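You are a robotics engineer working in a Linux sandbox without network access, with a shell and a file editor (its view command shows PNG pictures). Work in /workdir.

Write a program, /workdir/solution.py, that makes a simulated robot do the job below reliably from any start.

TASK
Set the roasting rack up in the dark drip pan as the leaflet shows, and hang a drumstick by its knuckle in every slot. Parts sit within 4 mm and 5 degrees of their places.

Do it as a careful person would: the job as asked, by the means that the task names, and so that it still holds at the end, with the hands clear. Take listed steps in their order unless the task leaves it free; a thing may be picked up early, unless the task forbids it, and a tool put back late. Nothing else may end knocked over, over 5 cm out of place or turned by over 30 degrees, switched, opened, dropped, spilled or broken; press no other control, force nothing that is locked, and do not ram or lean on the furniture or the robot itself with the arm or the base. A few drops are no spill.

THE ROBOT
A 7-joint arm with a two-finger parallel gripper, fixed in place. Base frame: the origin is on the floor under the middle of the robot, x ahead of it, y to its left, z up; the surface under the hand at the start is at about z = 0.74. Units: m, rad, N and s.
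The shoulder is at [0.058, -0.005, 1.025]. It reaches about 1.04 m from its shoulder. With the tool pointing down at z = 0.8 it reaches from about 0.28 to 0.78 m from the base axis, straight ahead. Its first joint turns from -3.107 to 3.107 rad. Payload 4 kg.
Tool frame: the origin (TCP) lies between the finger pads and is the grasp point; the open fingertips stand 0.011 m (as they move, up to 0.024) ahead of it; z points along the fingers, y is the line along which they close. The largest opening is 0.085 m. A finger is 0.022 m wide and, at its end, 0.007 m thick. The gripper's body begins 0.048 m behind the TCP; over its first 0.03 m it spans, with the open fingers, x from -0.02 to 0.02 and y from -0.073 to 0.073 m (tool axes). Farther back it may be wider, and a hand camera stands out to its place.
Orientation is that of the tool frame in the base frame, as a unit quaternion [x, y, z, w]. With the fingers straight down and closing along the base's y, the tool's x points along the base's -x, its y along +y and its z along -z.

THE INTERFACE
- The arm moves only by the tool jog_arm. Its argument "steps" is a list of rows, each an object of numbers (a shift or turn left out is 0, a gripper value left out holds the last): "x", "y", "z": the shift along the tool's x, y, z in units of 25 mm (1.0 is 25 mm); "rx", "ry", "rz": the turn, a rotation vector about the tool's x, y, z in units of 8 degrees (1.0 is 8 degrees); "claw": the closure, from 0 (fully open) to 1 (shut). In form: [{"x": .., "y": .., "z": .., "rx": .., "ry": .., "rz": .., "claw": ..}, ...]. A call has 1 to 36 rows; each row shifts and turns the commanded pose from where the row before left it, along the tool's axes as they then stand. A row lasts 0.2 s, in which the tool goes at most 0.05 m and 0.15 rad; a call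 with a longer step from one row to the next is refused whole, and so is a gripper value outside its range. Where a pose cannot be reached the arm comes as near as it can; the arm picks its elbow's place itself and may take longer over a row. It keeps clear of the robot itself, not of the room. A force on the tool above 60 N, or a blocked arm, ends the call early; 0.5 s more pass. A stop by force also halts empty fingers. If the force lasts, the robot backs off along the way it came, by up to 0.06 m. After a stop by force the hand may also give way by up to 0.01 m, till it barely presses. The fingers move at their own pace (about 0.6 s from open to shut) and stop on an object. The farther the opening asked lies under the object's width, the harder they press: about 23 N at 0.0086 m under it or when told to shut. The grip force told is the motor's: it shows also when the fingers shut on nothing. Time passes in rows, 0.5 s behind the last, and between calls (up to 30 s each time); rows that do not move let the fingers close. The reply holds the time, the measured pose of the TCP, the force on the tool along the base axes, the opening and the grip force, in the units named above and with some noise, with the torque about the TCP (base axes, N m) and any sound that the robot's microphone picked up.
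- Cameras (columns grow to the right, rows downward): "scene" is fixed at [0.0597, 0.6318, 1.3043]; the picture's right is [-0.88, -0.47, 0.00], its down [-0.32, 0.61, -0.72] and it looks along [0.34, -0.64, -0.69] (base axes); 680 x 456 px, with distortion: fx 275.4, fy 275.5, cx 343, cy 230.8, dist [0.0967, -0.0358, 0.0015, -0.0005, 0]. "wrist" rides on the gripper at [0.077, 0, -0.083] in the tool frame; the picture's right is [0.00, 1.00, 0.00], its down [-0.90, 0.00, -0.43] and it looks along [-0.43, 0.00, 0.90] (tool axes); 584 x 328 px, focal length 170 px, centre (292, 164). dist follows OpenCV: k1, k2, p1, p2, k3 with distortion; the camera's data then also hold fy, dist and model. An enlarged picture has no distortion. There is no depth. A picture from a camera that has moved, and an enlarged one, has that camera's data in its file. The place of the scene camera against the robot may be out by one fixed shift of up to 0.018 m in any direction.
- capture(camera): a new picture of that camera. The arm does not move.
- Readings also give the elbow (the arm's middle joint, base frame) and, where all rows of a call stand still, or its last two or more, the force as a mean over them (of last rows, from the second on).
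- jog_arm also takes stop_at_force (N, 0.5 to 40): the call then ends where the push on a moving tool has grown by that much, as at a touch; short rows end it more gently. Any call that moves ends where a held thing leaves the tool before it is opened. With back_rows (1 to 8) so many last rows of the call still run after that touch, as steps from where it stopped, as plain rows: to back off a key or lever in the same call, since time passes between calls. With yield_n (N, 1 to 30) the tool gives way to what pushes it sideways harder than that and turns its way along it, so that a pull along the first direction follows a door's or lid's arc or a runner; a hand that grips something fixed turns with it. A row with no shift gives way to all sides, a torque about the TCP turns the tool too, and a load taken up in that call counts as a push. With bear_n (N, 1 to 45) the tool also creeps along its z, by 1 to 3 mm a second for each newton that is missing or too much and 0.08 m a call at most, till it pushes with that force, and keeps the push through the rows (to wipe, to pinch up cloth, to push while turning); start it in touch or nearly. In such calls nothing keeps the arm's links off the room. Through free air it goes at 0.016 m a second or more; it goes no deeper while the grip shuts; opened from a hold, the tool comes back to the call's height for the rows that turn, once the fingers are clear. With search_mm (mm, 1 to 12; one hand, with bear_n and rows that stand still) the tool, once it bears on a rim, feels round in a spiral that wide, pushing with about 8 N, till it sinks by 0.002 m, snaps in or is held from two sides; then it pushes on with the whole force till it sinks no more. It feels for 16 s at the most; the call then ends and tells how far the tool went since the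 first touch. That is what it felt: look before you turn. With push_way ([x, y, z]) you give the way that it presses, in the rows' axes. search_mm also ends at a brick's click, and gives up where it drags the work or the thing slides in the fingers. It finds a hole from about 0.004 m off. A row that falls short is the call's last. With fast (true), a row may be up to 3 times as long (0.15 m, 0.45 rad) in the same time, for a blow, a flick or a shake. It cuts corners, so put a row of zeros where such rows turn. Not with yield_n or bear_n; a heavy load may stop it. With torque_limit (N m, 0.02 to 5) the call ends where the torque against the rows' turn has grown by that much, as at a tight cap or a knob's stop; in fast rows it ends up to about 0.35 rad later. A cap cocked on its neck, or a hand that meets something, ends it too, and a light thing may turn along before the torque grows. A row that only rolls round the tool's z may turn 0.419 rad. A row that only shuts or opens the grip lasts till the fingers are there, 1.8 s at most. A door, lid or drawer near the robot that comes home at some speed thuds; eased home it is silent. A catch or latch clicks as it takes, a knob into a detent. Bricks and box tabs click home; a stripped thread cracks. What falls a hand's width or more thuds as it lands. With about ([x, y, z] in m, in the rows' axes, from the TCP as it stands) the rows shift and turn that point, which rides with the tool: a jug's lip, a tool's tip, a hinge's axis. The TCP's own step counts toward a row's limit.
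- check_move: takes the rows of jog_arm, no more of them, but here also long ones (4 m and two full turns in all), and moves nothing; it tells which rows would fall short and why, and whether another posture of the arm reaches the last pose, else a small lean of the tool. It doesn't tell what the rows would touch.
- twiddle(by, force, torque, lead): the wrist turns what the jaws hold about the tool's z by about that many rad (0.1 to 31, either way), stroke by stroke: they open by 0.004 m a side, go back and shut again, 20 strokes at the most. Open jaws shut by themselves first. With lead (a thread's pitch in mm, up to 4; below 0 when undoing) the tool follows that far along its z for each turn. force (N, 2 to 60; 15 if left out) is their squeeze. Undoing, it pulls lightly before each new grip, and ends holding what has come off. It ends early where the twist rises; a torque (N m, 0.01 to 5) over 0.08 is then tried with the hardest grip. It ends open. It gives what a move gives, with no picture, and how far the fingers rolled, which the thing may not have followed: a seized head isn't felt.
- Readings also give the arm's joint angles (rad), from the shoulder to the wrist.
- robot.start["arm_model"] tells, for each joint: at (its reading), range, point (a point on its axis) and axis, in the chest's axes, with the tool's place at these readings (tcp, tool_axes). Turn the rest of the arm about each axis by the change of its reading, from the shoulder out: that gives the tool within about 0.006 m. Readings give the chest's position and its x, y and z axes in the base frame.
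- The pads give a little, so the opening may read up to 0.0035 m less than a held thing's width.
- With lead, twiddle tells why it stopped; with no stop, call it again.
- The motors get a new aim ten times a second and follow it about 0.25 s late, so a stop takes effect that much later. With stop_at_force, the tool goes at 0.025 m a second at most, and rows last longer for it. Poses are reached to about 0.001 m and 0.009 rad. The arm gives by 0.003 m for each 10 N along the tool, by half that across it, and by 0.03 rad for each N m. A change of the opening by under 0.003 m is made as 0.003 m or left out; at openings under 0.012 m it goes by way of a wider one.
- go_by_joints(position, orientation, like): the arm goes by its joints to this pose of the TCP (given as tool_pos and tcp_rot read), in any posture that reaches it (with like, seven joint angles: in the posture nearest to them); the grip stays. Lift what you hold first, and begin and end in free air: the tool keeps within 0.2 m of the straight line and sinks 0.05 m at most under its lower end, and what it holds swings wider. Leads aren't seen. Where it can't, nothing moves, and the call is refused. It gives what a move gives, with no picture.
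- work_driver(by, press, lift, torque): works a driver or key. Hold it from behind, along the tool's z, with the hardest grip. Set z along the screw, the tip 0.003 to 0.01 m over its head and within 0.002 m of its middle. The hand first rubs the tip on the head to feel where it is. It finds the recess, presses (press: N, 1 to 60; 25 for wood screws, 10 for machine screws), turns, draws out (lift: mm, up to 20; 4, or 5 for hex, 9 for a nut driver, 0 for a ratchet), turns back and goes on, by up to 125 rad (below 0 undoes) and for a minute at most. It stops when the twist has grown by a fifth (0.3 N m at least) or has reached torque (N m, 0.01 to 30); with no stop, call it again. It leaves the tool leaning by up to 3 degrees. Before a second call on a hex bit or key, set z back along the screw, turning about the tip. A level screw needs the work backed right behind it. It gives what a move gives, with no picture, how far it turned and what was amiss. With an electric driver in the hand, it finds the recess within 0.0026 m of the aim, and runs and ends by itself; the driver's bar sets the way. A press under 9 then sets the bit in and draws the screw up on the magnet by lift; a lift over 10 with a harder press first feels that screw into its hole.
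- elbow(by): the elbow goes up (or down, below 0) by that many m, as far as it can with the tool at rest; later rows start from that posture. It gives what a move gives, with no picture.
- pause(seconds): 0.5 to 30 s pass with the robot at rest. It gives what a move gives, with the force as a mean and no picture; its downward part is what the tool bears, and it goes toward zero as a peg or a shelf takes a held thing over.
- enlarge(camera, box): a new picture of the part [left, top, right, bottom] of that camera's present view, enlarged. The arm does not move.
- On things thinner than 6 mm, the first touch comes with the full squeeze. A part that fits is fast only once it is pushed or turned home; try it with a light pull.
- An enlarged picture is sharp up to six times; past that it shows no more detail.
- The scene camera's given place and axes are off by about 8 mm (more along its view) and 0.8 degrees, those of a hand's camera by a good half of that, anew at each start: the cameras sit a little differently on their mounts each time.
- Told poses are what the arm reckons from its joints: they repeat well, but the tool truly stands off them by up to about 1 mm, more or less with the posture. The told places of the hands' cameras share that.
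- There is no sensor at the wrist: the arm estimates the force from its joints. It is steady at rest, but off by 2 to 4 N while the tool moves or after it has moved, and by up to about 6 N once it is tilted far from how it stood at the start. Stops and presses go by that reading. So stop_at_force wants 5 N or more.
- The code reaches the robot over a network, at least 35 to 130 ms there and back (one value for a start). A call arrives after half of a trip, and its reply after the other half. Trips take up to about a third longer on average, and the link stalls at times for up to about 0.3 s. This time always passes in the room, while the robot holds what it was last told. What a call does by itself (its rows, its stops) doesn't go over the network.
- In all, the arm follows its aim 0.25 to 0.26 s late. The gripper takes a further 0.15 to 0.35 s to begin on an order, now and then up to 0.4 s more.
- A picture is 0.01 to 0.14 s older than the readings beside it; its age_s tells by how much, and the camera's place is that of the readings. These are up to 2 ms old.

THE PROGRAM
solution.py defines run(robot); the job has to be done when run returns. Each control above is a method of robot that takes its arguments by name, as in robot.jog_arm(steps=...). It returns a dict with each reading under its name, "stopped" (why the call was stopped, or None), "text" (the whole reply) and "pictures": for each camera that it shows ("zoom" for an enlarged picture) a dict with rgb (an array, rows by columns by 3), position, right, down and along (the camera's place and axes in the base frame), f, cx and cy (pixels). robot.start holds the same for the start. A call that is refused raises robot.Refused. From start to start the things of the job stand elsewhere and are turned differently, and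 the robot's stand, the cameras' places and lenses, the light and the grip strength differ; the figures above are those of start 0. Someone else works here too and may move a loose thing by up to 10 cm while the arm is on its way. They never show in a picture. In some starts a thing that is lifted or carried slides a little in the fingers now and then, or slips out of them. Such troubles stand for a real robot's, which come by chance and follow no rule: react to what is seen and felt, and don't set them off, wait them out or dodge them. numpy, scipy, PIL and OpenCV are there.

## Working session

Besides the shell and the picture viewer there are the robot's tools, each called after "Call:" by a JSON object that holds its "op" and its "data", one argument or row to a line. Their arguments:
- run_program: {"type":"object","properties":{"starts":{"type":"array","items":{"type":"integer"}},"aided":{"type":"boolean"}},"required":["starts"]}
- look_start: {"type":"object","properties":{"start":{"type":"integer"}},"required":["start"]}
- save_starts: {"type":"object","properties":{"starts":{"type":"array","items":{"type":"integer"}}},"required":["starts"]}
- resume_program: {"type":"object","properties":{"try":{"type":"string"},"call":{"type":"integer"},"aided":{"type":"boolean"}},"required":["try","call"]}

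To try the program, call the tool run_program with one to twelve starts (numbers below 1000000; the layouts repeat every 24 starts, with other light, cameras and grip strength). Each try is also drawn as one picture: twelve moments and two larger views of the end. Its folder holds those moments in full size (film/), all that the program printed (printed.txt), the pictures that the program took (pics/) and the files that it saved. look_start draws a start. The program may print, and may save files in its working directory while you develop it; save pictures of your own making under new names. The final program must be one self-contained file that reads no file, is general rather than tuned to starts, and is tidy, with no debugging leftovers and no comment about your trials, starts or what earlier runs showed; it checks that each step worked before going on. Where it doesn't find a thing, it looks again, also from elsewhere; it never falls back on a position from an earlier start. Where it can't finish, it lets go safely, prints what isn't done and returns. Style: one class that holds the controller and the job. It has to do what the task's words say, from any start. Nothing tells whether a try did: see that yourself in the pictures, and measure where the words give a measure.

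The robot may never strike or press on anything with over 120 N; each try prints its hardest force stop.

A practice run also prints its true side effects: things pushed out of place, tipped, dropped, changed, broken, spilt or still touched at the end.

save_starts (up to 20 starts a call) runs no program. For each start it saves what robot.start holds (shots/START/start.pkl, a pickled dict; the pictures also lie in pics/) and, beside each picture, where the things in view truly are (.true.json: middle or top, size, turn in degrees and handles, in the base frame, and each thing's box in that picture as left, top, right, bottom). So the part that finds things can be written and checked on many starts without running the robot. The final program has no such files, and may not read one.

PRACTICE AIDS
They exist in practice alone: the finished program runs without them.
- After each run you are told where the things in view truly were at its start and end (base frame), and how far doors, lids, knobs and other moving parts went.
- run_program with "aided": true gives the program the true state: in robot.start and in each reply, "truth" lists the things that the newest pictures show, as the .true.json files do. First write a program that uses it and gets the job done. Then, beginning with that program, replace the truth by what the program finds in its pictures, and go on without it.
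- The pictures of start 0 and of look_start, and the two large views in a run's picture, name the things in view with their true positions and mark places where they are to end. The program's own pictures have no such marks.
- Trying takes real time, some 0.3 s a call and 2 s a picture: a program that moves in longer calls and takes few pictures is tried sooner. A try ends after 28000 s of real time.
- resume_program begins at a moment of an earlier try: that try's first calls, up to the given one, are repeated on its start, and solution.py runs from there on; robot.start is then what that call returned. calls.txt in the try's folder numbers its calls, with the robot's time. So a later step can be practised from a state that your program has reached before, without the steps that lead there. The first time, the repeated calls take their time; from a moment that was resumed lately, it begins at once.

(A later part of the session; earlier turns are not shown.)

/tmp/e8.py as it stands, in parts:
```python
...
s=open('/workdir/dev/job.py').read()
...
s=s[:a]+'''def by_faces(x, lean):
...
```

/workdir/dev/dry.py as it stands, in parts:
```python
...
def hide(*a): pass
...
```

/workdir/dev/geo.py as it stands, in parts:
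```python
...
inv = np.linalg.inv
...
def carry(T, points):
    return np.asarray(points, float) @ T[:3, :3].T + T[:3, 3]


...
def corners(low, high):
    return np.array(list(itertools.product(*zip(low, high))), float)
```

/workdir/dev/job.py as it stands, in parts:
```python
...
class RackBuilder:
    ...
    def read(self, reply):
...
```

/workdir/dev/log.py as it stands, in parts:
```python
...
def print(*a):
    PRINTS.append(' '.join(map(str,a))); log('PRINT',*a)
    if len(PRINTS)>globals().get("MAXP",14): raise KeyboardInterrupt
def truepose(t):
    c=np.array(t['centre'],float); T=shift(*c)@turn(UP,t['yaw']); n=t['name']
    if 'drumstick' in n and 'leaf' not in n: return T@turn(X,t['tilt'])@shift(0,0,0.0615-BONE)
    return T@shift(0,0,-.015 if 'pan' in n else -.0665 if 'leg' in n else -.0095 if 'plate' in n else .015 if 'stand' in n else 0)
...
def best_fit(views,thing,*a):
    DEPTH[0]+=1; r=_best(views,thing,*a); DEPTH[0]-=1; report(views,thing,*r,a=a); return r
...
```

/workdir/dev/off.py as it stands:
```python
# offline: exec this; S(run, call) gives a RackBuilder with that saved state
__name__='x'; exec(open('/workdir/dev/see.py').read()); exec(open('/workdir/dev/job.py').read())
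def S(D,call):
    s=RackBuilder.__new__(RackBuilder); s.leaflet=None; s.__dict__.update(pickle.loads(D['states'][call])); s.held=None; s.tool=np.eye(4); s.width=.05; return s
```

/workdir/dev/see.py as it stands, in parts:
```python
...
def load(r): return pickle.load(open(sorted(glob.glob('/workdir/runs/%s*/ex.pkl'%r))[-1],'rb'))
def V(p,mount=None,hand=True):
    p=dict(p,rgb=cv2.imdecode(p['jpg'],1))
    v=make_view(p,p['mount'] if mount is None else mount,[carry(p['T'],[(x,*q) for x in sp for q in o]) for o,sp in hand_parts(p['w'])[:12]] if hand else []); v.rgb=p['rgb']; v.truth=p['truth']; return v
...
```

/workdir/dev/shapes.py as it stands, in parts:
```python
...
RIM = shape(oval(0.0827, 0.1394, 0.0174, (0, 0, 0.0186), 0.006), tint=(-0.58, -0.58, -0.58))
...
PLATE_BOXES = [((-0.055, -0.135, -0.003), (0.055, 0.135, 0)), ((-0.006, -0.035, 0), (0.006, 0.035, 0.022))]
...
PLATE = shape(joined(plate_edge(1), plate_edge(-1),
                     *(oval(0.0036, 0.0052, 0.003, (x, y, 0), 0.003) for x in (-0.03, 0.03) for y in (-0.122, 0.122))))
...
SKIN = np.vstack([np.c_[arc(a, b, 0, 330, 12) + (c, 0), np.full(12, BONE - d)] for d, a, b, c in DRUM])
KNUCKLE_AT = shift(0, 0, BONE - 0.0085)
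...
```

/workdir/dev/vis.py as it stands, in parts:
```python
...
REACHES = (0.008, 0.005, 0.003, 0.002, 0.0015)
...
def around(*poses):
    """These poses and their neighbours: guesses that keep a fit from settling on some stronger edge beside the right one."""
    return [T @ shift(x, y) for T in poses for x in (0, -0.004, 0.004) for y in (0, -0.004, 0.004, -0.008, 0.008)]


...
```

View /workdir/m1.png

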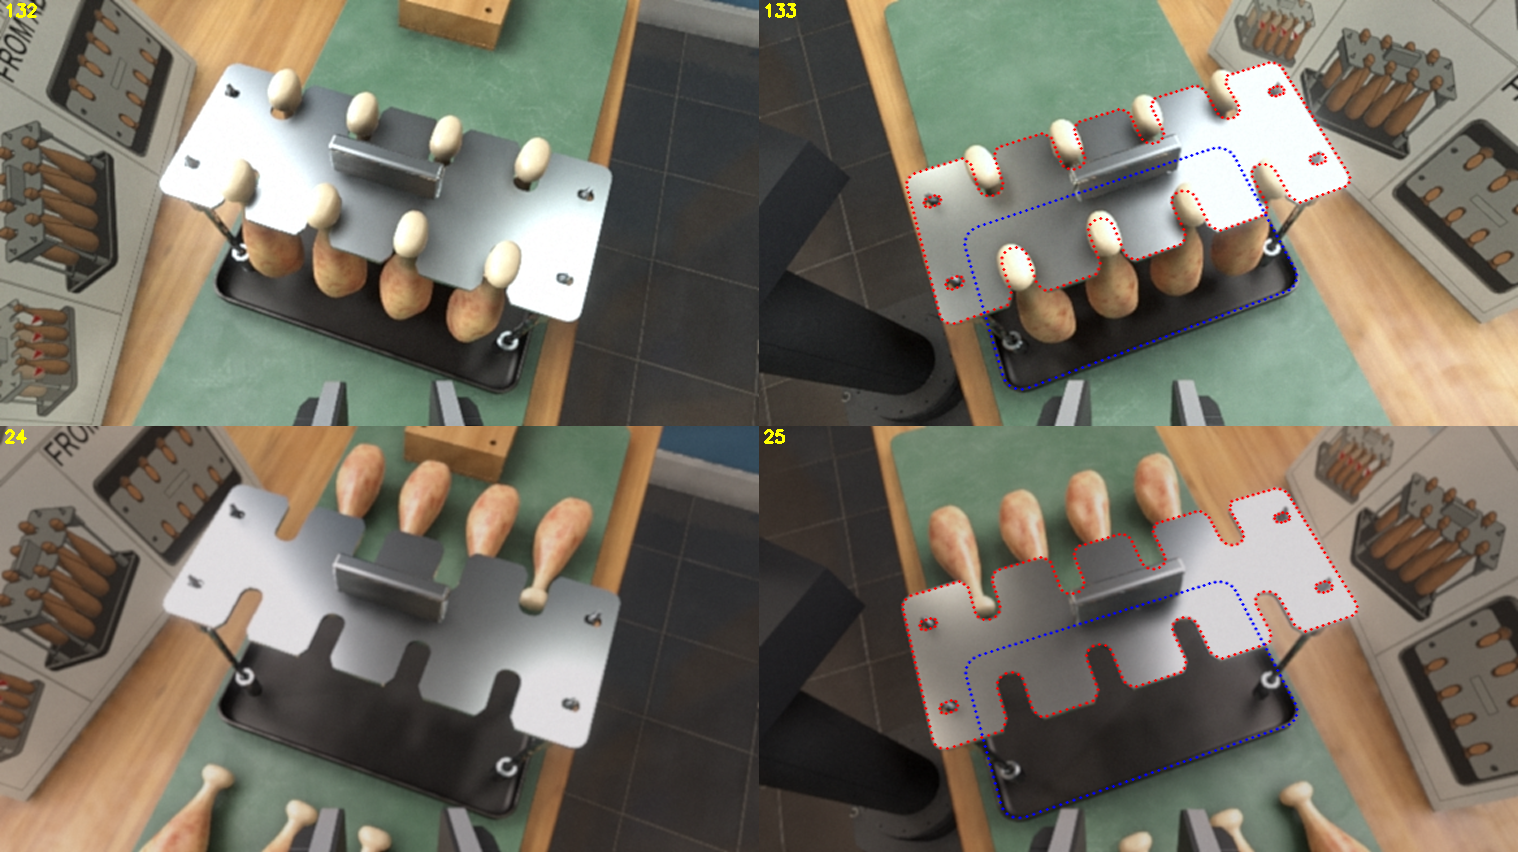

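```bash
cd /workdir && cat > dev/sc3.py <<'EOF'
exec(open('/workdir/dev/off.py').read())
import glob
C=[]
for r in sorted(glob.glob('/workdir/runs/04[2346]_*')+glob.glob('/workdir/runs/03[79]_*')):
    D=load(r.split('/')[-1]); P=D['pics']; n0=0
    for k,p in enumerate(P):
        if p['who']=='check_plate' and P[k-1]['who']=='check_plate' and [n for j,n,T,sc in D['fits'] if j==k]==['PLATE','RIM']:
            n0+=1
            if n0>5: break
            call=max(c for c in D['states'] if c<=p['call']); s=S(D,call); F=[T for j,n,T,sc in D['fits'] if j==k]
            tr={t['name']:truepose(t) for q in P[k-1:k+1] for t in q['truth']}
            if 'dark drip pan' in tr and 'slotted steel plate' in tr: C.append((r[-12:],k,P[k-1:k+1],F,s.hung,s.lying,tr['dark drip pan'],tr['slotted steel plate']))
pickle.dump(C,open('/tmp/C3.pkl','wb')); print(len(C))
EOF
python dev/sc3.py; cat > dev/sc4.py <<'EOF'
exec(open('/workdir/dev/off.py').read())
C=pickle.load(open('/tmp/C3.pkl','rb'))
for mask,zs in((0,0),(1,0),(1,1),(1,2.5)):
    R=[]
    for r,k,ps,(plate,pan),hung,lying,tpan,tplate in C:
        views=[V(p) for p in ps]; hang=[plate@K@inv(KNUCKLE_AT) for K in hung.values()]
        if mask:
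            for v in views: hide(v,[carry(plate@T,corners((-0.012,-0.012,-0.004),(0.012,0.012,0.004))) for T in hung.values()])
        A,s1=best_fit(views,PLATE,around(plate)[:5:2],(3,3,3,2,2,2),REACHES[1:4])
        for v in views: hide(v,[carry(plate,corners(*PLATE_BOXES[0]))]+[carry(T,SKIN) for T in hang+lying])
        B,s2=best_fit(views,RIM,around(pan),(5,5,zs,0,0,2),REACHES[1:])
        off=carry(inv(B),A[:3,3])*1000; true=carry(inv(B),tplate[:3,3])*1000-carry(inv(B),tpan[:3,3])*1000
        R.append([s1,s2,*(off-true)[:2],off[2]-129,(B[2,3]-.752)*1000])
    print(mask,zs,np.std(R,0)); print(np.percentile(R,[0,5,50,95,100],axis=0).T)
EOF
python dev/sc4.py
```

```text
72
0 0 [0.12 0.09 0.47 0.53 0.38 0.11]
[[ 0.55  0.61  0.83  0.96  0.96]
 [ 0.62  0.66  0.89  0.95  0.98]
 [-1.02 -0.73  0.04  0.58  1.65]
 [-1.7  -1.21 -0.39  0.23  1.97]
 [-0.02  0.12  0.62  1.3   1.68]
 [-0.17 -0.15  0.    0.18  0.21]]
1 0 [0.06 0.09 0.47 0.51 0.38 0.11]
[[ 0.71  0.73  0.92  0.96  0.96]
 [ 0.62  0.66  0.89  0.95  0.98]
 [-1.02 -0.73  0.03  0.56  1.64]
 [-1.7  -1.23 -0.41  0.2   1.37]
 [-0.02  0.12  0.62  1.3   1.7 ]
 [-0.17 -0.15  0.    0.18  0.21]]
1 1 [0.06 0.07 0.44 0.55 0.3  0.43]
[[ 0.71  0.73  0.92  0.96  0.96]
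 [ 0.65  0.74  0.91  0.96  0.98]
 [-0.89 -0.65  0.06  0.57  1.36]
 [-2.36 -1.3  -0.43  0.23  1.27]
 [-1.06 -0.17  0.12  0.52  1.17]
 [-0.47 -0.22  0.6   1.24  1.5 ]]
1 2.5 [0.06 0.05 1.11 1.72 3.36 3.22]
[[ 0.71  0.73  0.92  0.96  0.96]
 [ 0.77  0.8   0.9   0.96  0.98]
 [-3.14 -2.69  0.03  0.59  2.94]
 [-6.42 -5.9  -0.29  0.97  1.81]
 [-1.78 -0.55 -0.09  9.    9.84]
 [-9.17 -8.03  0.61  1.64  2.16]]
```

```bash
cd /workdir; wc -l dev/geo.py dev/shapes.py dev/vis.py dev/arm.py dev/job.py
```

```text
   75 dev/geo.py
  173 dev/shapes.py
  214 dev/vis.py
  147 dev/arm.py
  919 dev/job.py
 1528 total
```

```bash
cd /workdir; cat dev/mk.py; cat dev/geo.py dev/shapes.py dev/vis.py
```

```text
# mk.py [log [RUN CALL CODE]]
import sys,pickle,glob
a=sys.argv[1:]; parts=['geo','shapes','vis','arm','job']+a[:1]
s=''.join(open('/workdir/dev/%s.py'%f).read().rstrip('\n').lstrip('\n')+'\n\n\n' for f in parts).rstrip('\n')+'\n'
if len(a)==2: s+='CODE=%r\n'%open(a[1]).read()
elif len(a)>1:
    st=pickle.load(open(sorted(glob.glob('/workdir/runs/%s*/ex.pkl'%a[1]))[-1],'rb'))['states']
    if int(a[2]) not in st: print('states',list(st))
    s+='RESUME=%r\n'%((st[int(a[2])],int(a[2]),a[3]),)
open('/workdir/solution.py','w').write(s); compile(s,'solution.py','exec'); print(len(s.splitlines()),'lines')
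"""Builds the roasting rack in its drip pan and hangs the eight drumsticks in it.

Rack axes: x across the pan (the slots run along it), y along the pan and away from the robot, z up from the board.
"""
import itertools
from contextlib import suppress
from types import SimpleNamespace

import cv2
import numpy as np
from scipy.optimize import least_squares
from scipy.spatial.transform import Rotation

X, Y, UP = np.eye(3)
inv = np.linalg.inv


# ---------------------------------------------------------------- poses

def unit(v):
    v = np.asarray(v, float)
    return v / np.maximum(np.linalg.norm(v, axis=-1, keepdims=True), 1e-12)


def shift(x=0.0, y=0.0, z=0.0):
    T = np.eye(4)
    T[:3, 3] = x, y, z
    return T


def twist(by):
    """The pose given by three shifts and a rotation vector."""
    T = shift(*by[:3])
    T[:3, :3] = Rotation.from_rotvec(by[3:]).as_matrix()
    return T


def untwist(T):
    return np.r_[T[:3, 3], Rotation.from_matrix(T[:3, :3]).as_rotvec()]


def turn(axis, degrees):
    return twist(np.r_[0, 0, 0, axis * np.radians(degrees)])


def pose(origin, z, x):
    """The pose at origin with this z axis, and its x axis as near to x as may be."""
    z = unit(z)
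    x = unit(x - z * (x @ z))
    T = shift(*origin)
    T[:3, :3] = np.column_stack([x, np.cross(z, x), z])
    return T


def moved(T, by):
    return shift(*by) @ T


def carry(T, points):
    return np.asarray(points, float) @ T[:3, :3].T + T[:3, 3]


def gap(A, B):
    """Distance and angle (degrees) between two poses."""
    by = untwist(inv(A) @ B)
    return np.linalg.norm(by[:3]), np.degrees(np.linalg.norm(by[3:]))


def between(A, B, part):
    return A @ twist(part * untwist(inv(A) @ B))


def corners(low, high):
    return np.array(list(itertools.product(*zip(low, high))), float)


# ---------------------------------------------------------------- the things
# A shape gives its outline, as points and tangents, for an eye's place in its own axes. Its tint, if it has one, is the
# colour by which it stands out from what lies round it.

def trace(line, step=0.004):
    """Evenly spaced points and tangents of a line through given points."""
    line = np.array(line, float)
    line = np.c_[line, np.zeros((len(line), 3 - line.shape[1]))]
    run = np.r_[0, np.cumsum(np.linalg.norm(np.diff(line, axis=0), axis=1))]
    marks = np.linspace(0, run[-1], 2 * max(int(run[-1] / step), 1) + 1)[1::2]
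    behind, points, ahead = (np.column_stack([np.interp(marks + d, run, c) for c in line.T]) for d in (-3e-4, 0, 3e-4))
    return points, unit(ahead - behind)


def arc(x, y, start, end, count=9):
    angles = np.radians(np.linspace(start, end, count))
    return np.c_[x * np.cos(angles), y * np.sin(angles)]


def oval(x, y, radius, centre, step):
    """A level rectangle with these half sizes and round corners, anticlockwise."""
    ring = np.vstack([arc(radius, radius, 90 * k, 90 * k + 90) + (a * (x - radius), b * (y - radius))
                      for k, (a, b) in enumerate(((1, 1), (-1, 1), (-1, -1), (1, -1)))])
    points, along = trace([*ring, ring[0]], step)
    return points + centre, along


def joined(*lines):
    return tuple(np.vstack(part) for part in zip(*lines))


def box_edges(low, high, eye, step):
    """The edges of a box that the eye sees."""
    ends, lines = np.array([low, high]), []
    facing = np.array([eye < ends[0], eye > ends[1]])
    for k, m, n in itertools.product(range(3), (0, 1), (0, 1)):
        i, j = (k + 1) % 3, (k + 2) % 3
        if facing[m, i] or facing[n, j]:
            line = ends.copy()
            line[:, i], line[:, j] = ends[m, i], ends[n, j]
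            lines.append(trace(line, step))
    return lines


def shape(outline, tint=None):
    return SimpleNamespace(outline=outline if callable(outline) else lambda eye: outline, tint=tint)


# The pan's origin is under its middle, on the board.
BOARD = 0.752
SOCKETS = np.array([(x, y, 0.0295) for x in (-0.042, 0.042) for y in (-0.122, 0.122)])
PAN_BOX = ((-0.085, -0.1425, 0), (0.085, 0.1425, 0.02))
PAN_BOXES = [((-0.085, -0.1425, 0), (0.085, 0.1425, 0.002)),
             *(((x, -0.1425, 0), (x + 0.01, 0.1425, 0.02)) for x in (-0.085, 0.075)),
             *(((-0.085, y, 0), (0.085, y + 0.01, 0.02)) for y in (-0.1425, 0.1325))]
RIM = shape(oval(0.0827, 0.1394, 0.0174, (0, 0, 0.0186), 0.006), tint=(-0.58, -0.58, -0.58))

# The pan starts in the middle of the board, which gives the axes for these.
TOP_BOXES = [((-0.44, -0.16, -0.1), (0.44, 0.16, 0)), ((-1, -0.3, -0.1), (1, 1, -0.012))]
LEAFLET_ZONE = shift(0, 0.176) @ turn(X, -17), (-0.32, 0, 0), (0.32, 0.2, 0.27)

# The leaflet's origin is in the middle of its lower edge, from which its face leans back.
LEAFLET_LEAN, LEAFLET_BOX = turn(X, -20), ((-0.23, -0.008, 0), (0.23, 0.2, 0.29))
LEAFLET = shape(trace(carry(LEAFLET_LEAN, [(-0.21, 0, 0.1), (-0.21, 0, 0), (0.21, 0, 0), (0.21, 0, 0.1)]), 0.008), tint=(-0.5, 0, 1.2))

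# The stand's origin is in the middle of its top, a frame's between its feet.
STAND_BOX = ((-0.0575, -0.0575, -0.03), (0.0575, 0.0575, 0))
STAND_HOLES = joined(*(oval(0.004, 0.004, 0.004, (x, y, 0), 0.003) for x in (-0.042, 0.042) for y in (-0.04, 0.04)))
STAND = shape(lambda eye: joined(*box_edges(*STAND_BOX, eye, 0.005), STAND_HOLES))
FRAME_BOXES = [((-0.049, -0.0035, 0.097), (0.049, 0.0035, 0.133)),
               ((-0.045, -0.003, 0), (-0.039, 0.003, 0.097)), ((0.039, -0.003, 0), (0.045, 0.003, 0.097))]


def rod_sides(eye, x, radius, low, high):
    """The sides of a pair of upright rods at x and -x."""
    feet = [(a * x, 0, 0) + b * radius * unit(np.cross(UP, eye - (a * x, 0, 0))) for a in (-1, 1) for b in (-1, 1)]
    return [trace([foot + low * UP, foot + high * UP], 0.003) for foot in feet]


def frame_outline(eye, sunk):
    """The bar, the pins, and the legs but for the length that is sunk in holes."""
    bar = box_edges((-0.048, -0.0031, 0.099), (0.048, 0.0031, 0.1212), eye, 0.003)
    return joined(*bar, *rod_sides(eye, 0.042, 0.003, sunk, 0.092), *rod_sides(eye, 0.03, 0.002, 0.124, 0.129))


def feet_outline(eye):
    tip = np.c_[arc(0.003, 0.003, -70, 70), np.zeros(9)]
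    tips = [trace(carry(pose(foot, eye - foot, -UP), tip), 0.0006) for foot in ((-0.042, 0, 0.003), (0.042, 0, 0.003))]
    return joined(*tips, *rod_sides(eye, 0.042, 0.003, 0.003, 0.022))


FRAME, BARE_FRAME = shape(lambda eye: frame_outline(eye, 0.03)), shape(lambda eye: frame_outline(eye, 0.003))
FRAME_FEET = shape(feet_outline)
FRAME_MIDDLE = (0, 0, 0.08)
FRAME_BODY = np.vstack([np.linspace(*corners(*box).reshape(4, 2, 3).swapaxes(0, 1), 4).reshape(-1, 3) for box in FRAME_BOXES])
FRAME_END = shape(joined(trace(arc(0.003, 0.003, 105, 255) - (0.042, 0), 0.0006),
                         *(trace([(-0.042, y, 0.002), (-0.042, y, 0.022)], 0.005) for y in (-0.003, 0.003)),
                         *(trace([(-0.0485, -0.002, z), (-0.0485, 0.002, z)], 0.0006) for z in (0.099, 0.122))))

# The plate's origin is in the middle of its upper face.
SLOTS = (0.084, 0.028, -0.028, -0.084)
PLATE_BOXES = [((-0.055, -0.135, -0.003), (0.055, 0.135, 0)), ((-0.006, -0.035, 0), (0.006, 0.035, 0.022))]


def plate_edge(side):
    line = [(0, -0.135), *(arc(0.008, 0.008, -90, 0) + (0.047, -0.127))]
    for y in sorted(SLOTS):
        line += [(0.055, y - 0.012), (0.049, y - 0.008), *(arc(0.008, 0.008, 270, 90) + (0.028, y)),
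                 (0.049, y + 0.008), (0.055, y + 0.012)]
    return trace(side * np.array([*line, *(arc(0.008, 0.008, 0, 90) + (0.047, 0.127)), (0, 0.135)]))


PLATE = shape(joined(plate_edge(1), plate_edge(-1),
                     *(oval(0.0036, 0.0052, 0.003, (x, y, 0), 0.003) for x in (-0.03, 0.03) for y in (-0.122, 0.122))))

# A drumstick's origin is in its belly, with z toward the knuckle, whose top lies BONE away.
# Its profile: distance from that top, half width (x), half thickness (y), bend of the middle line (x).
BONE = 0.081
DRUM = np.array([(0, 1, 4, 8.5, 13, 17, 23, 34, 42, 51, 59, 68, 77, 85, 93, 101, 108, 114, 120, 123),
                 (4, 9.6, 12.7, 13.5, 11.3, 6.9, 5.9, 7.5, 10, 13.2, 15.9, 18.5, 20.9, 22.3, 22.6, 22.1, 20.9, 18.8, 14.5, 5),
                 (3, 7.3, 9.4, 10, 9.2, 6.4, 5.8, 7, 9.2, 12.1, 15.2, 17.9, 19.5, 20.1, 20.1, 19.8, 19, 17.2, 12.5, 4.5),
                 (0, 0, 0, 0, 0, 0, 0, 0, -0.3, -0.9, -1.7, -2.4, -2.4, -1.9, -1.2, -0.4, 0.6, 1.1, 1.1, 1.1)]).T / 1000
DRUM_RINGS, DRUM_SLOPES = trace(DRUM[:, :2], 0.0003)
SKIN = np.vstack([np.c_[arc(a, b, 0, 330, 12) + (c, 0), np.full(12, BONE - d)] for d, a, b, c in DRUM])
KNUCKLE_AT = shift(0, 0, BONE - 0.0085)
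LYING = shift(0, 0, 0.02) @ turn(X, 96)


def stick_outline(eye):
    d, a = DRUM_RINGS[:, :2].T
    b, c = (np.interp(d, DRUM[:, 0], DRUM[:, k]) for k in (2, 3))
    flare = DRUM_SLOPES[:, 1] / DRUM_SLOPES[:, 0] / a
    facing = (c - eye[0]) / a - 1j * eye[1] / b
    cosine = (flare * (d + eye[2] - BONE) - 1) / np.abs(facing)
    angle = np.angle(facing) + np.outer((1, -1), np.arccos(np.clip(cosine, -1, 1)))
    points = np.stack(np.broadcast_arrays(c + a * np.cos(angle), b * np.sin(angle), BONE - d), -1)
    normals = np.stack(np.broadcast_arrays(np.cos(angle) / a, np.sin(angle) / b, flare), -1)
    points, normals = (v[:, np.abs(cosine) < 1].reshape(-1, 3) for v in (points, normals))
    spacing = np.interp(points[1:, 2], (-0.035, -0.025, 0.055, 0.065), (0.0012, 0.003, 0.003, 0.001))
    run = np.cumsum(np.linalg.norm(np.diff(points, axis=0), axis=1) / spacing)
    kept = np.unique(run.astype(int), return_index=True)[1] + 1
    return points[kept], unit(np.cross(eye - points, normals))[kept]


def knuckle_outline(eye):
    radii = np.array([0.0143, 0.00965, 0.0085])
    ring = carry(pose((0, 0, 0), eye / radii, X), np.c_[arc(1, 1, 0, 360, 37), np.zeros(37)])
    return trace(ring * radii, 0.002)


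def rolled_stick(degrees, tint=None):
    T = turn(UP, degrees)
    return shape(lambda eye: [carry(T, part) for part in stick_outline(carry(inv(T), eye))], tint)


def settled(stick, boxes):
    """The pose in which a drumstick at about this place comes to rest on level boxes."""
    poses = []
    for pitch in range(66, 115, 2):
        T = pose(stick[:3, 3], stick[:3, 2] * (1, 1, 0), np.cross(UP, stick[:3, 2])) @ turn(X, pitch - 90)
        rises = []
        for frame, low, high in boxes:
            q = carry(inv(frame) @ T, SKIN)
            rises.append((high[2] - q[((q[:, :2] > low[:2]) & (q[:, :2] < high[:2])).all(1), 2]).max(initial=-0.02))
        poses.append(moved(T, max(rises) * UP))
    return min(poses, key=lambda T: carry(T, 0.002 * UP)[2])


STICKS = [rolled_stick(degrees) for degrees in (0, 180, 90)]
BRIGHT_STICK = rolled_stick(0, tint=(1.2, 0, 0.2))
KNUCKLE = shape(knuckle_outline, tint=(-0.3, 1.4, 0.5))


# ---------------------------------------------------------------- seeing
MM_DEGREES = np.repeat([0.001, np.pi / 180], 3)
REACHES = (0.008, 0.005, 0.003, 0.002, 0.0015)
WIDE_REACHES = (0.014, 0.01, 0.006, 0.003, 0.002)


def project(view, points):
    """Pixels and depths of points."""
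    q = carry(inv(view.pose), points)
    depth = np.maximum(q[..., 2], 0.005)
    x, y = q[..., 0] / depth, q[..., 1] / depth
    if view.dist is not None:
        k1, k2, p1, p2 = view.dist[:4]
        r = np.minimum(x * x + y * y, 2.5)
        gain = 1 + k1 * r + k2 * r * r
        x, y = x * gain + 2 * p1 * x * y + p2 * (r + 2 * x * x), y * gain + 2 * p2 * x * y + p1 * (r + 2 * y * y)
    return np.stack([x, y], -1) * view.f + view.centre, depth


def sample(image, pixels):
    return cv2.remap(image, pixels.astype(np.float32), None, cv2.INTER_LINEAR)


def make_view(picture, mount=np.eye(4), cover=()):
    """A picture with its camera's pose and the mask of what the convex point sets of cover leave free."""
    told = shift(*picture["position"])
    told[:3, :3] = Rotation.from_matrix(np.column_stack([picture[k] for k in ("right", "down", "along")])).as_matrix()
    image = cv2.GaussianBlur(np.float32(picture["rgb"]), (0, 0), 0.8)
    view = SimpleNamespace(told=told, pose=told @ mount, image=image, f=picture["f"], dist=picture.get("dist"),
                           centre=np.array([picture["cx"], picture["cy"]]) - 0.5, free=np.zeros(image.shape[:2], np.float32))
    view.free[2:-2, 2:-2] = 1
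    hide(view, cover)
    return view


def hide(view, cover):
    for points in cover:
        hull = cv2.convexHull(np.int32(project(view, points)[0]))
        cv2.fillConvexPoly(view.free, hull, 0)
        cv2.polylines(view.free, [hull], True, 0, 3 + int(view.f / 60))


def edges(view, thing, T, reach):
    """For each visible point of a shape's outline at T: the best edge within reach (m) across the outline."""
    points, along = thing.outline(carry(inv(T), view.pose[:3, 3]))
    if not len(points):
        return None
    pixels, depth = project(view, carry(T, points))
    seen = (sample(view.free, pixels[None])[0] > 0.99) & (depth > 0.02)
    points, pixels, depth = points[seen], pixels[seen], depth[seen]
    if not len(points):
        return None
    along = unit(project(view, carry(T, points + 1e-4 * along[seen]))[0] - pixels)
    out = along[:, ::-1] * (-1, 1)
    reach = np.maximum(reach * view.f / depth, 1.5)[:, None]
    steps = np.arange(-int(reach.max()) - 3, int(reach.max()) + 4)
    lines = pixels[:, None] + steps[:, None] * out[:, None]
    colours = sum(sample(view.image, lines + k * along[:, None]) for k in (-2, -1, 0, 1, 2)) / 5
    change = colours[:, :-2] - colours[:, 2:]
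    strength = np.linalg.norm(change, axis=2) if thing.tint is None else np.maximum(change @ thing.tint, 0)
    before, middle, after = strength[:, :-2], strength[:, 1:-1], strength[:, 2:]
    steps = steps[2:-2]
    peaks = (middle >= before) & (middle > after) & (np.abs(steps) <= reach) & (sample(view.free, lines[:, 2:-2]) > 0.99)
    worth = peaks * middle * np.exp(-(steps / reach) ** 2)
    best = np.arange(len(points)), worth.argmax(1)
    offset = steps[best[1]] + (after - before)[best] / np.maximum(2 * (2 * middle - before - after)[best], 1e-6) * peaks[best]
    weight = np.clip(peaks[best] * middle[best] / (0.06 * (colours[:, 2:-2][best].mean(1) + 40)) - 0.4, 0, 1)
    return SimpleNamespace(view=view, points=points, out=out, goal=(pixels * out).sum(1) + offset, offset=offset,
                           weight=weight, per_metre=view.f / depth)


def fit(views, thing, T, spread, reaches=REACHES):
    """Moves T till the shape's outline lies on the pictures' edges. Gives the pose and the share of the outline that does.

    spread tells how far T may be out: three shifts (mm) and three turns (degrees) in its own axes.
    """
    spread = spread * MM_DEGREES
    by = np.zeros(6)
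    for reach in reaches:
        found = [e for e in (edges(view, thing, T @ twist(by * spread), reach) for view in views) if e]
        if sum(len(e.points) for e in found) < 8:
            return T, 0.0
        weight = np.concatenate([e.weight for e in found])
        scale = np.concatenate([np.maximum(reach * e.per_metre / 4, 0.6) for e in found])

        def misses(by):
            at = T @ twist(by * spread)
            return np.concatenate([(project(e.view, carry(at, e.points))[0] * e.out).sum(1) - e.goal for e in found]) / scale

        miss = misses(by)
        slope = np.column_stack([(misses(by + 0.01 * d) - miss) / 0.01 for d in np.eye(6)])
        step = np.zeros(6)
        for _ in range(4):
            weighed = slope.T * weight / (1 + (miss + slope @ step) ** 2) * min(1, 25 / len(miss))
            step = -np.linalg.solve(weighed @ slope + np.eye(6), weighed @ miss + by)
        by += step
    return T @ twist(by * spread), (weight * (np.abs(misses(by)) < 1.6)).mean()


def search(view, thing, T, region, half, yaws, count=4, cell=0.003):
    """Likely poses of a shape that lies like T, only elsewhere within half (x, y) of region and turned by one of yaws."""
    points, along = thing.outline(carry(inv(T), T[:3, 3] + UP))
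    points, along = carry(T, points) - T[:3, 3], along @ T[:3, :3].T
    radius = int(np.abs(points[:, :2]).max() * 1.15 / cell) + 3
    x, y = (cell * np.arange(-int(h / cell) - radius, int(h / cell) + radius + 1) for h in half)
    grid = carry(region, np.dstack([*np.meshgrid(x, y), np.zeros((len(y), len(x)))]))
    grid[..., 2] = T[2, 3] + points[:, 2].mean()
    pixels, depth = project(view, grid)
    blur = max(0.4 * cell * view.f / np.median(depth), 0.3)
    top = np.log(sample(cv2.GaussianBlur(view.image, (0, 0), blur), pixels) + 40)
    change = (cv2.Sobel(top, -1, 1, 0) + 1j * cv2.Sobel(top, -1, 0, 1)) / 4
    field = (change ** 2).sum(2)
    field = field / (np.abs(field) + 0.015) * (cv2.erode(sample(view.free, pixels), np.ones((3, 3))) > 0.99)
    field = cv2.GaussianBlur(np.float32(np.dstack([field.real, field.imag])), (0, 0), 0.7)
    scores = []
    for yaw in yaws:
        R = (inv(region) @ turn(UP, yaw))[:2, :3]
        spots, way = np.rint(points @ R.T / cell).astype(int) + radius, unit(along @ R.T) @ (1, 1j)
        stencil = np.zeros((2 * radius + 1,) * 2 + (2,), np.float32)
        np.add.at(stencil, (spots[:, 1], spots[:, 0]), -np.c_[(way ** 2).real, (way ** 2).imag] / len(spots))
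        scores.append(cv2.matchTemplate(field, stencil, cv2.TM_CCORR))
    best, which = np.max(scores, 0), np.argmax(scores, 0)
    poses = []
    for _ in range(count):
        row, column = np.unravel_index(best.argmax(), best.shape)
        place = np.r_[grid[row + radius, column + radius, :2], T[2, 3]]
        poses.append(shift(*place) @ turn(UP, yaws[which[row, column]]) @ moved(T, -T[:3, 3]))
        cv2.circle(best, (int(column), int(row)), int(0.025 / cell), -1, -1)
    return poses


def best_fit(views, thing, guesses, spread, reaches=REACHES):
    """The fit, of those from several guesses, that puts the most of the outline on edges."""
    def worth(found):
        visible = [edges(view, thing, found[0], reaches[-1]) for view in views]
        return found[1] * sum(len(e.points) for e in visible if e) ** 0.5

    return max((fit(views, thing, T, spread, reaches) for T in guesses), key=worth)


def around(*poses):
    """These poses and their neighbours: guesses that keep a fit from settling on some stronger edge beside the right one."""
    return [T @ shift(x, y) for T in poses for x in (0, -0.004, 0.004) for y in (0, -0.004, 0.004, -0.008, 0.008)]


def tilted(T, centre, about_x, about_y):
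    """Poses like T, tilted about a point in its own axes by these degrees, round two level axes."""
    level = pose(carry(T, centre), UP, T[:3, 0])
    return [level @ turn(X, a) @ turn(Y, b) @ inv(level) @ T for a, b in itertools.product(about_x, about_y)]


def fit_stick(view, guesses, spread, reaches):
    """The best fit of a drumstick, whichever of its sides is up."""
    stick = best_fit([view], STICKS[0], guesses, spread, reaches)[0]
    return max((fit([view], thing, stick, spread, reaches) for thing in STICKS), key=lambda found: found[1])


def colour_at(view, points):
    """The middling colour at the points that the view shows, or black."""
    pixels = project(view, points)[0][None]
    seen = sample(view.free, pixels) > 0.99
    return np.median(sample(view.image, pixels)[seen], axis=0) if seen.any() else np.zeros(3)


def is_flesh(view, points):
    red, green, blue = colour_at(view, points)
    return red > 90 and red >= green and red > 1.04 * blue


def shows(view, points):
    pixels, depth = project(view, points)
    return ((sample(view.free, pixels[None])[0] > 0.99) & (depth > 0.02)).mean()


def find_socket(view, T, reach):
    """The pixel of the middle of a socket's bright ring within reach (mm) of T, or None."""
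    border = int(2 * reach)
    x, y = np.meshgrid(*2 * [np.arange(-20 - border, 21 + border) * 0.0005])
    pixels = project(view, carry(T, np.dstack([x, y, 0 * x])))[0]
    radius = np.hypot(x, y)[border:-border, border:-border]
    ring = np.float32((radius > 0.0045) & (radius < 0.008))
    match = cv2.matchTemplate(np.log(sample(view.image, pixels).mean(2) + 40), ring, cv2.TM_CCOEFF_NORMED)
    _, score, _, (column, row) = cv2.minMaxLoc(match)
    free = sample(view.free, pixels)[row:row + 41, column:column + 41].min() > 0.99
    return pixels[row + 20, column + 20] if free and score > 0.4 else None


def fit_pan(views, guess, loose=0.0):
    """The pan's pose by its sockets, the change of the camera's mount (if that is loose), and how many sockets agree."""
    marks = []
    for view in views:
        rim, score = fit([view], RIM, guess, (8, 8, 8 * loose, 0, 0, 2), WIDE_REACHES)
        pixels = [find_socket(view, rim @ shift(*socket), 6 + 5 * loose) if score > 0.4 else None for socket in SOCKETS]
        marks += [(view, socket, pixel) for socket, pixel in zip(SOCKETS, pixels) if pixel is not None]
    if len(marks) < 2:
        return guess, np.eye(4), 0
    spread = np.r_[np.array((5, 5, 5, 0.6, 0.6, 0.6)) * loose, 50, 50, loose, 0, 0, 10] * np.tile(MM_DEGREES, 2)

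    def poses(by):
        return guess @ twist((by * spread)[6:]), twist((by * spread)[:6])

    def misses(by):
        """In units of half a millimetre."""
        pan, mount = poses(by)
        out = []
        for view, socket, pixel in marks:
            at, depth = project(view, carry(view.pose @ inv(view.pose @ mount) @ pan, socket))
            out += list((at - pixel) * depth / view.f / 0.0005)
        return np.r_[out, by]

    found = least_squares(misses, np.zeros(12), loss="soft_l1")
    return *poses(found.x), (np.linalg.norm(found.fun[:-12].reshape(-1, 2), axis=1) < 5).sum()
```

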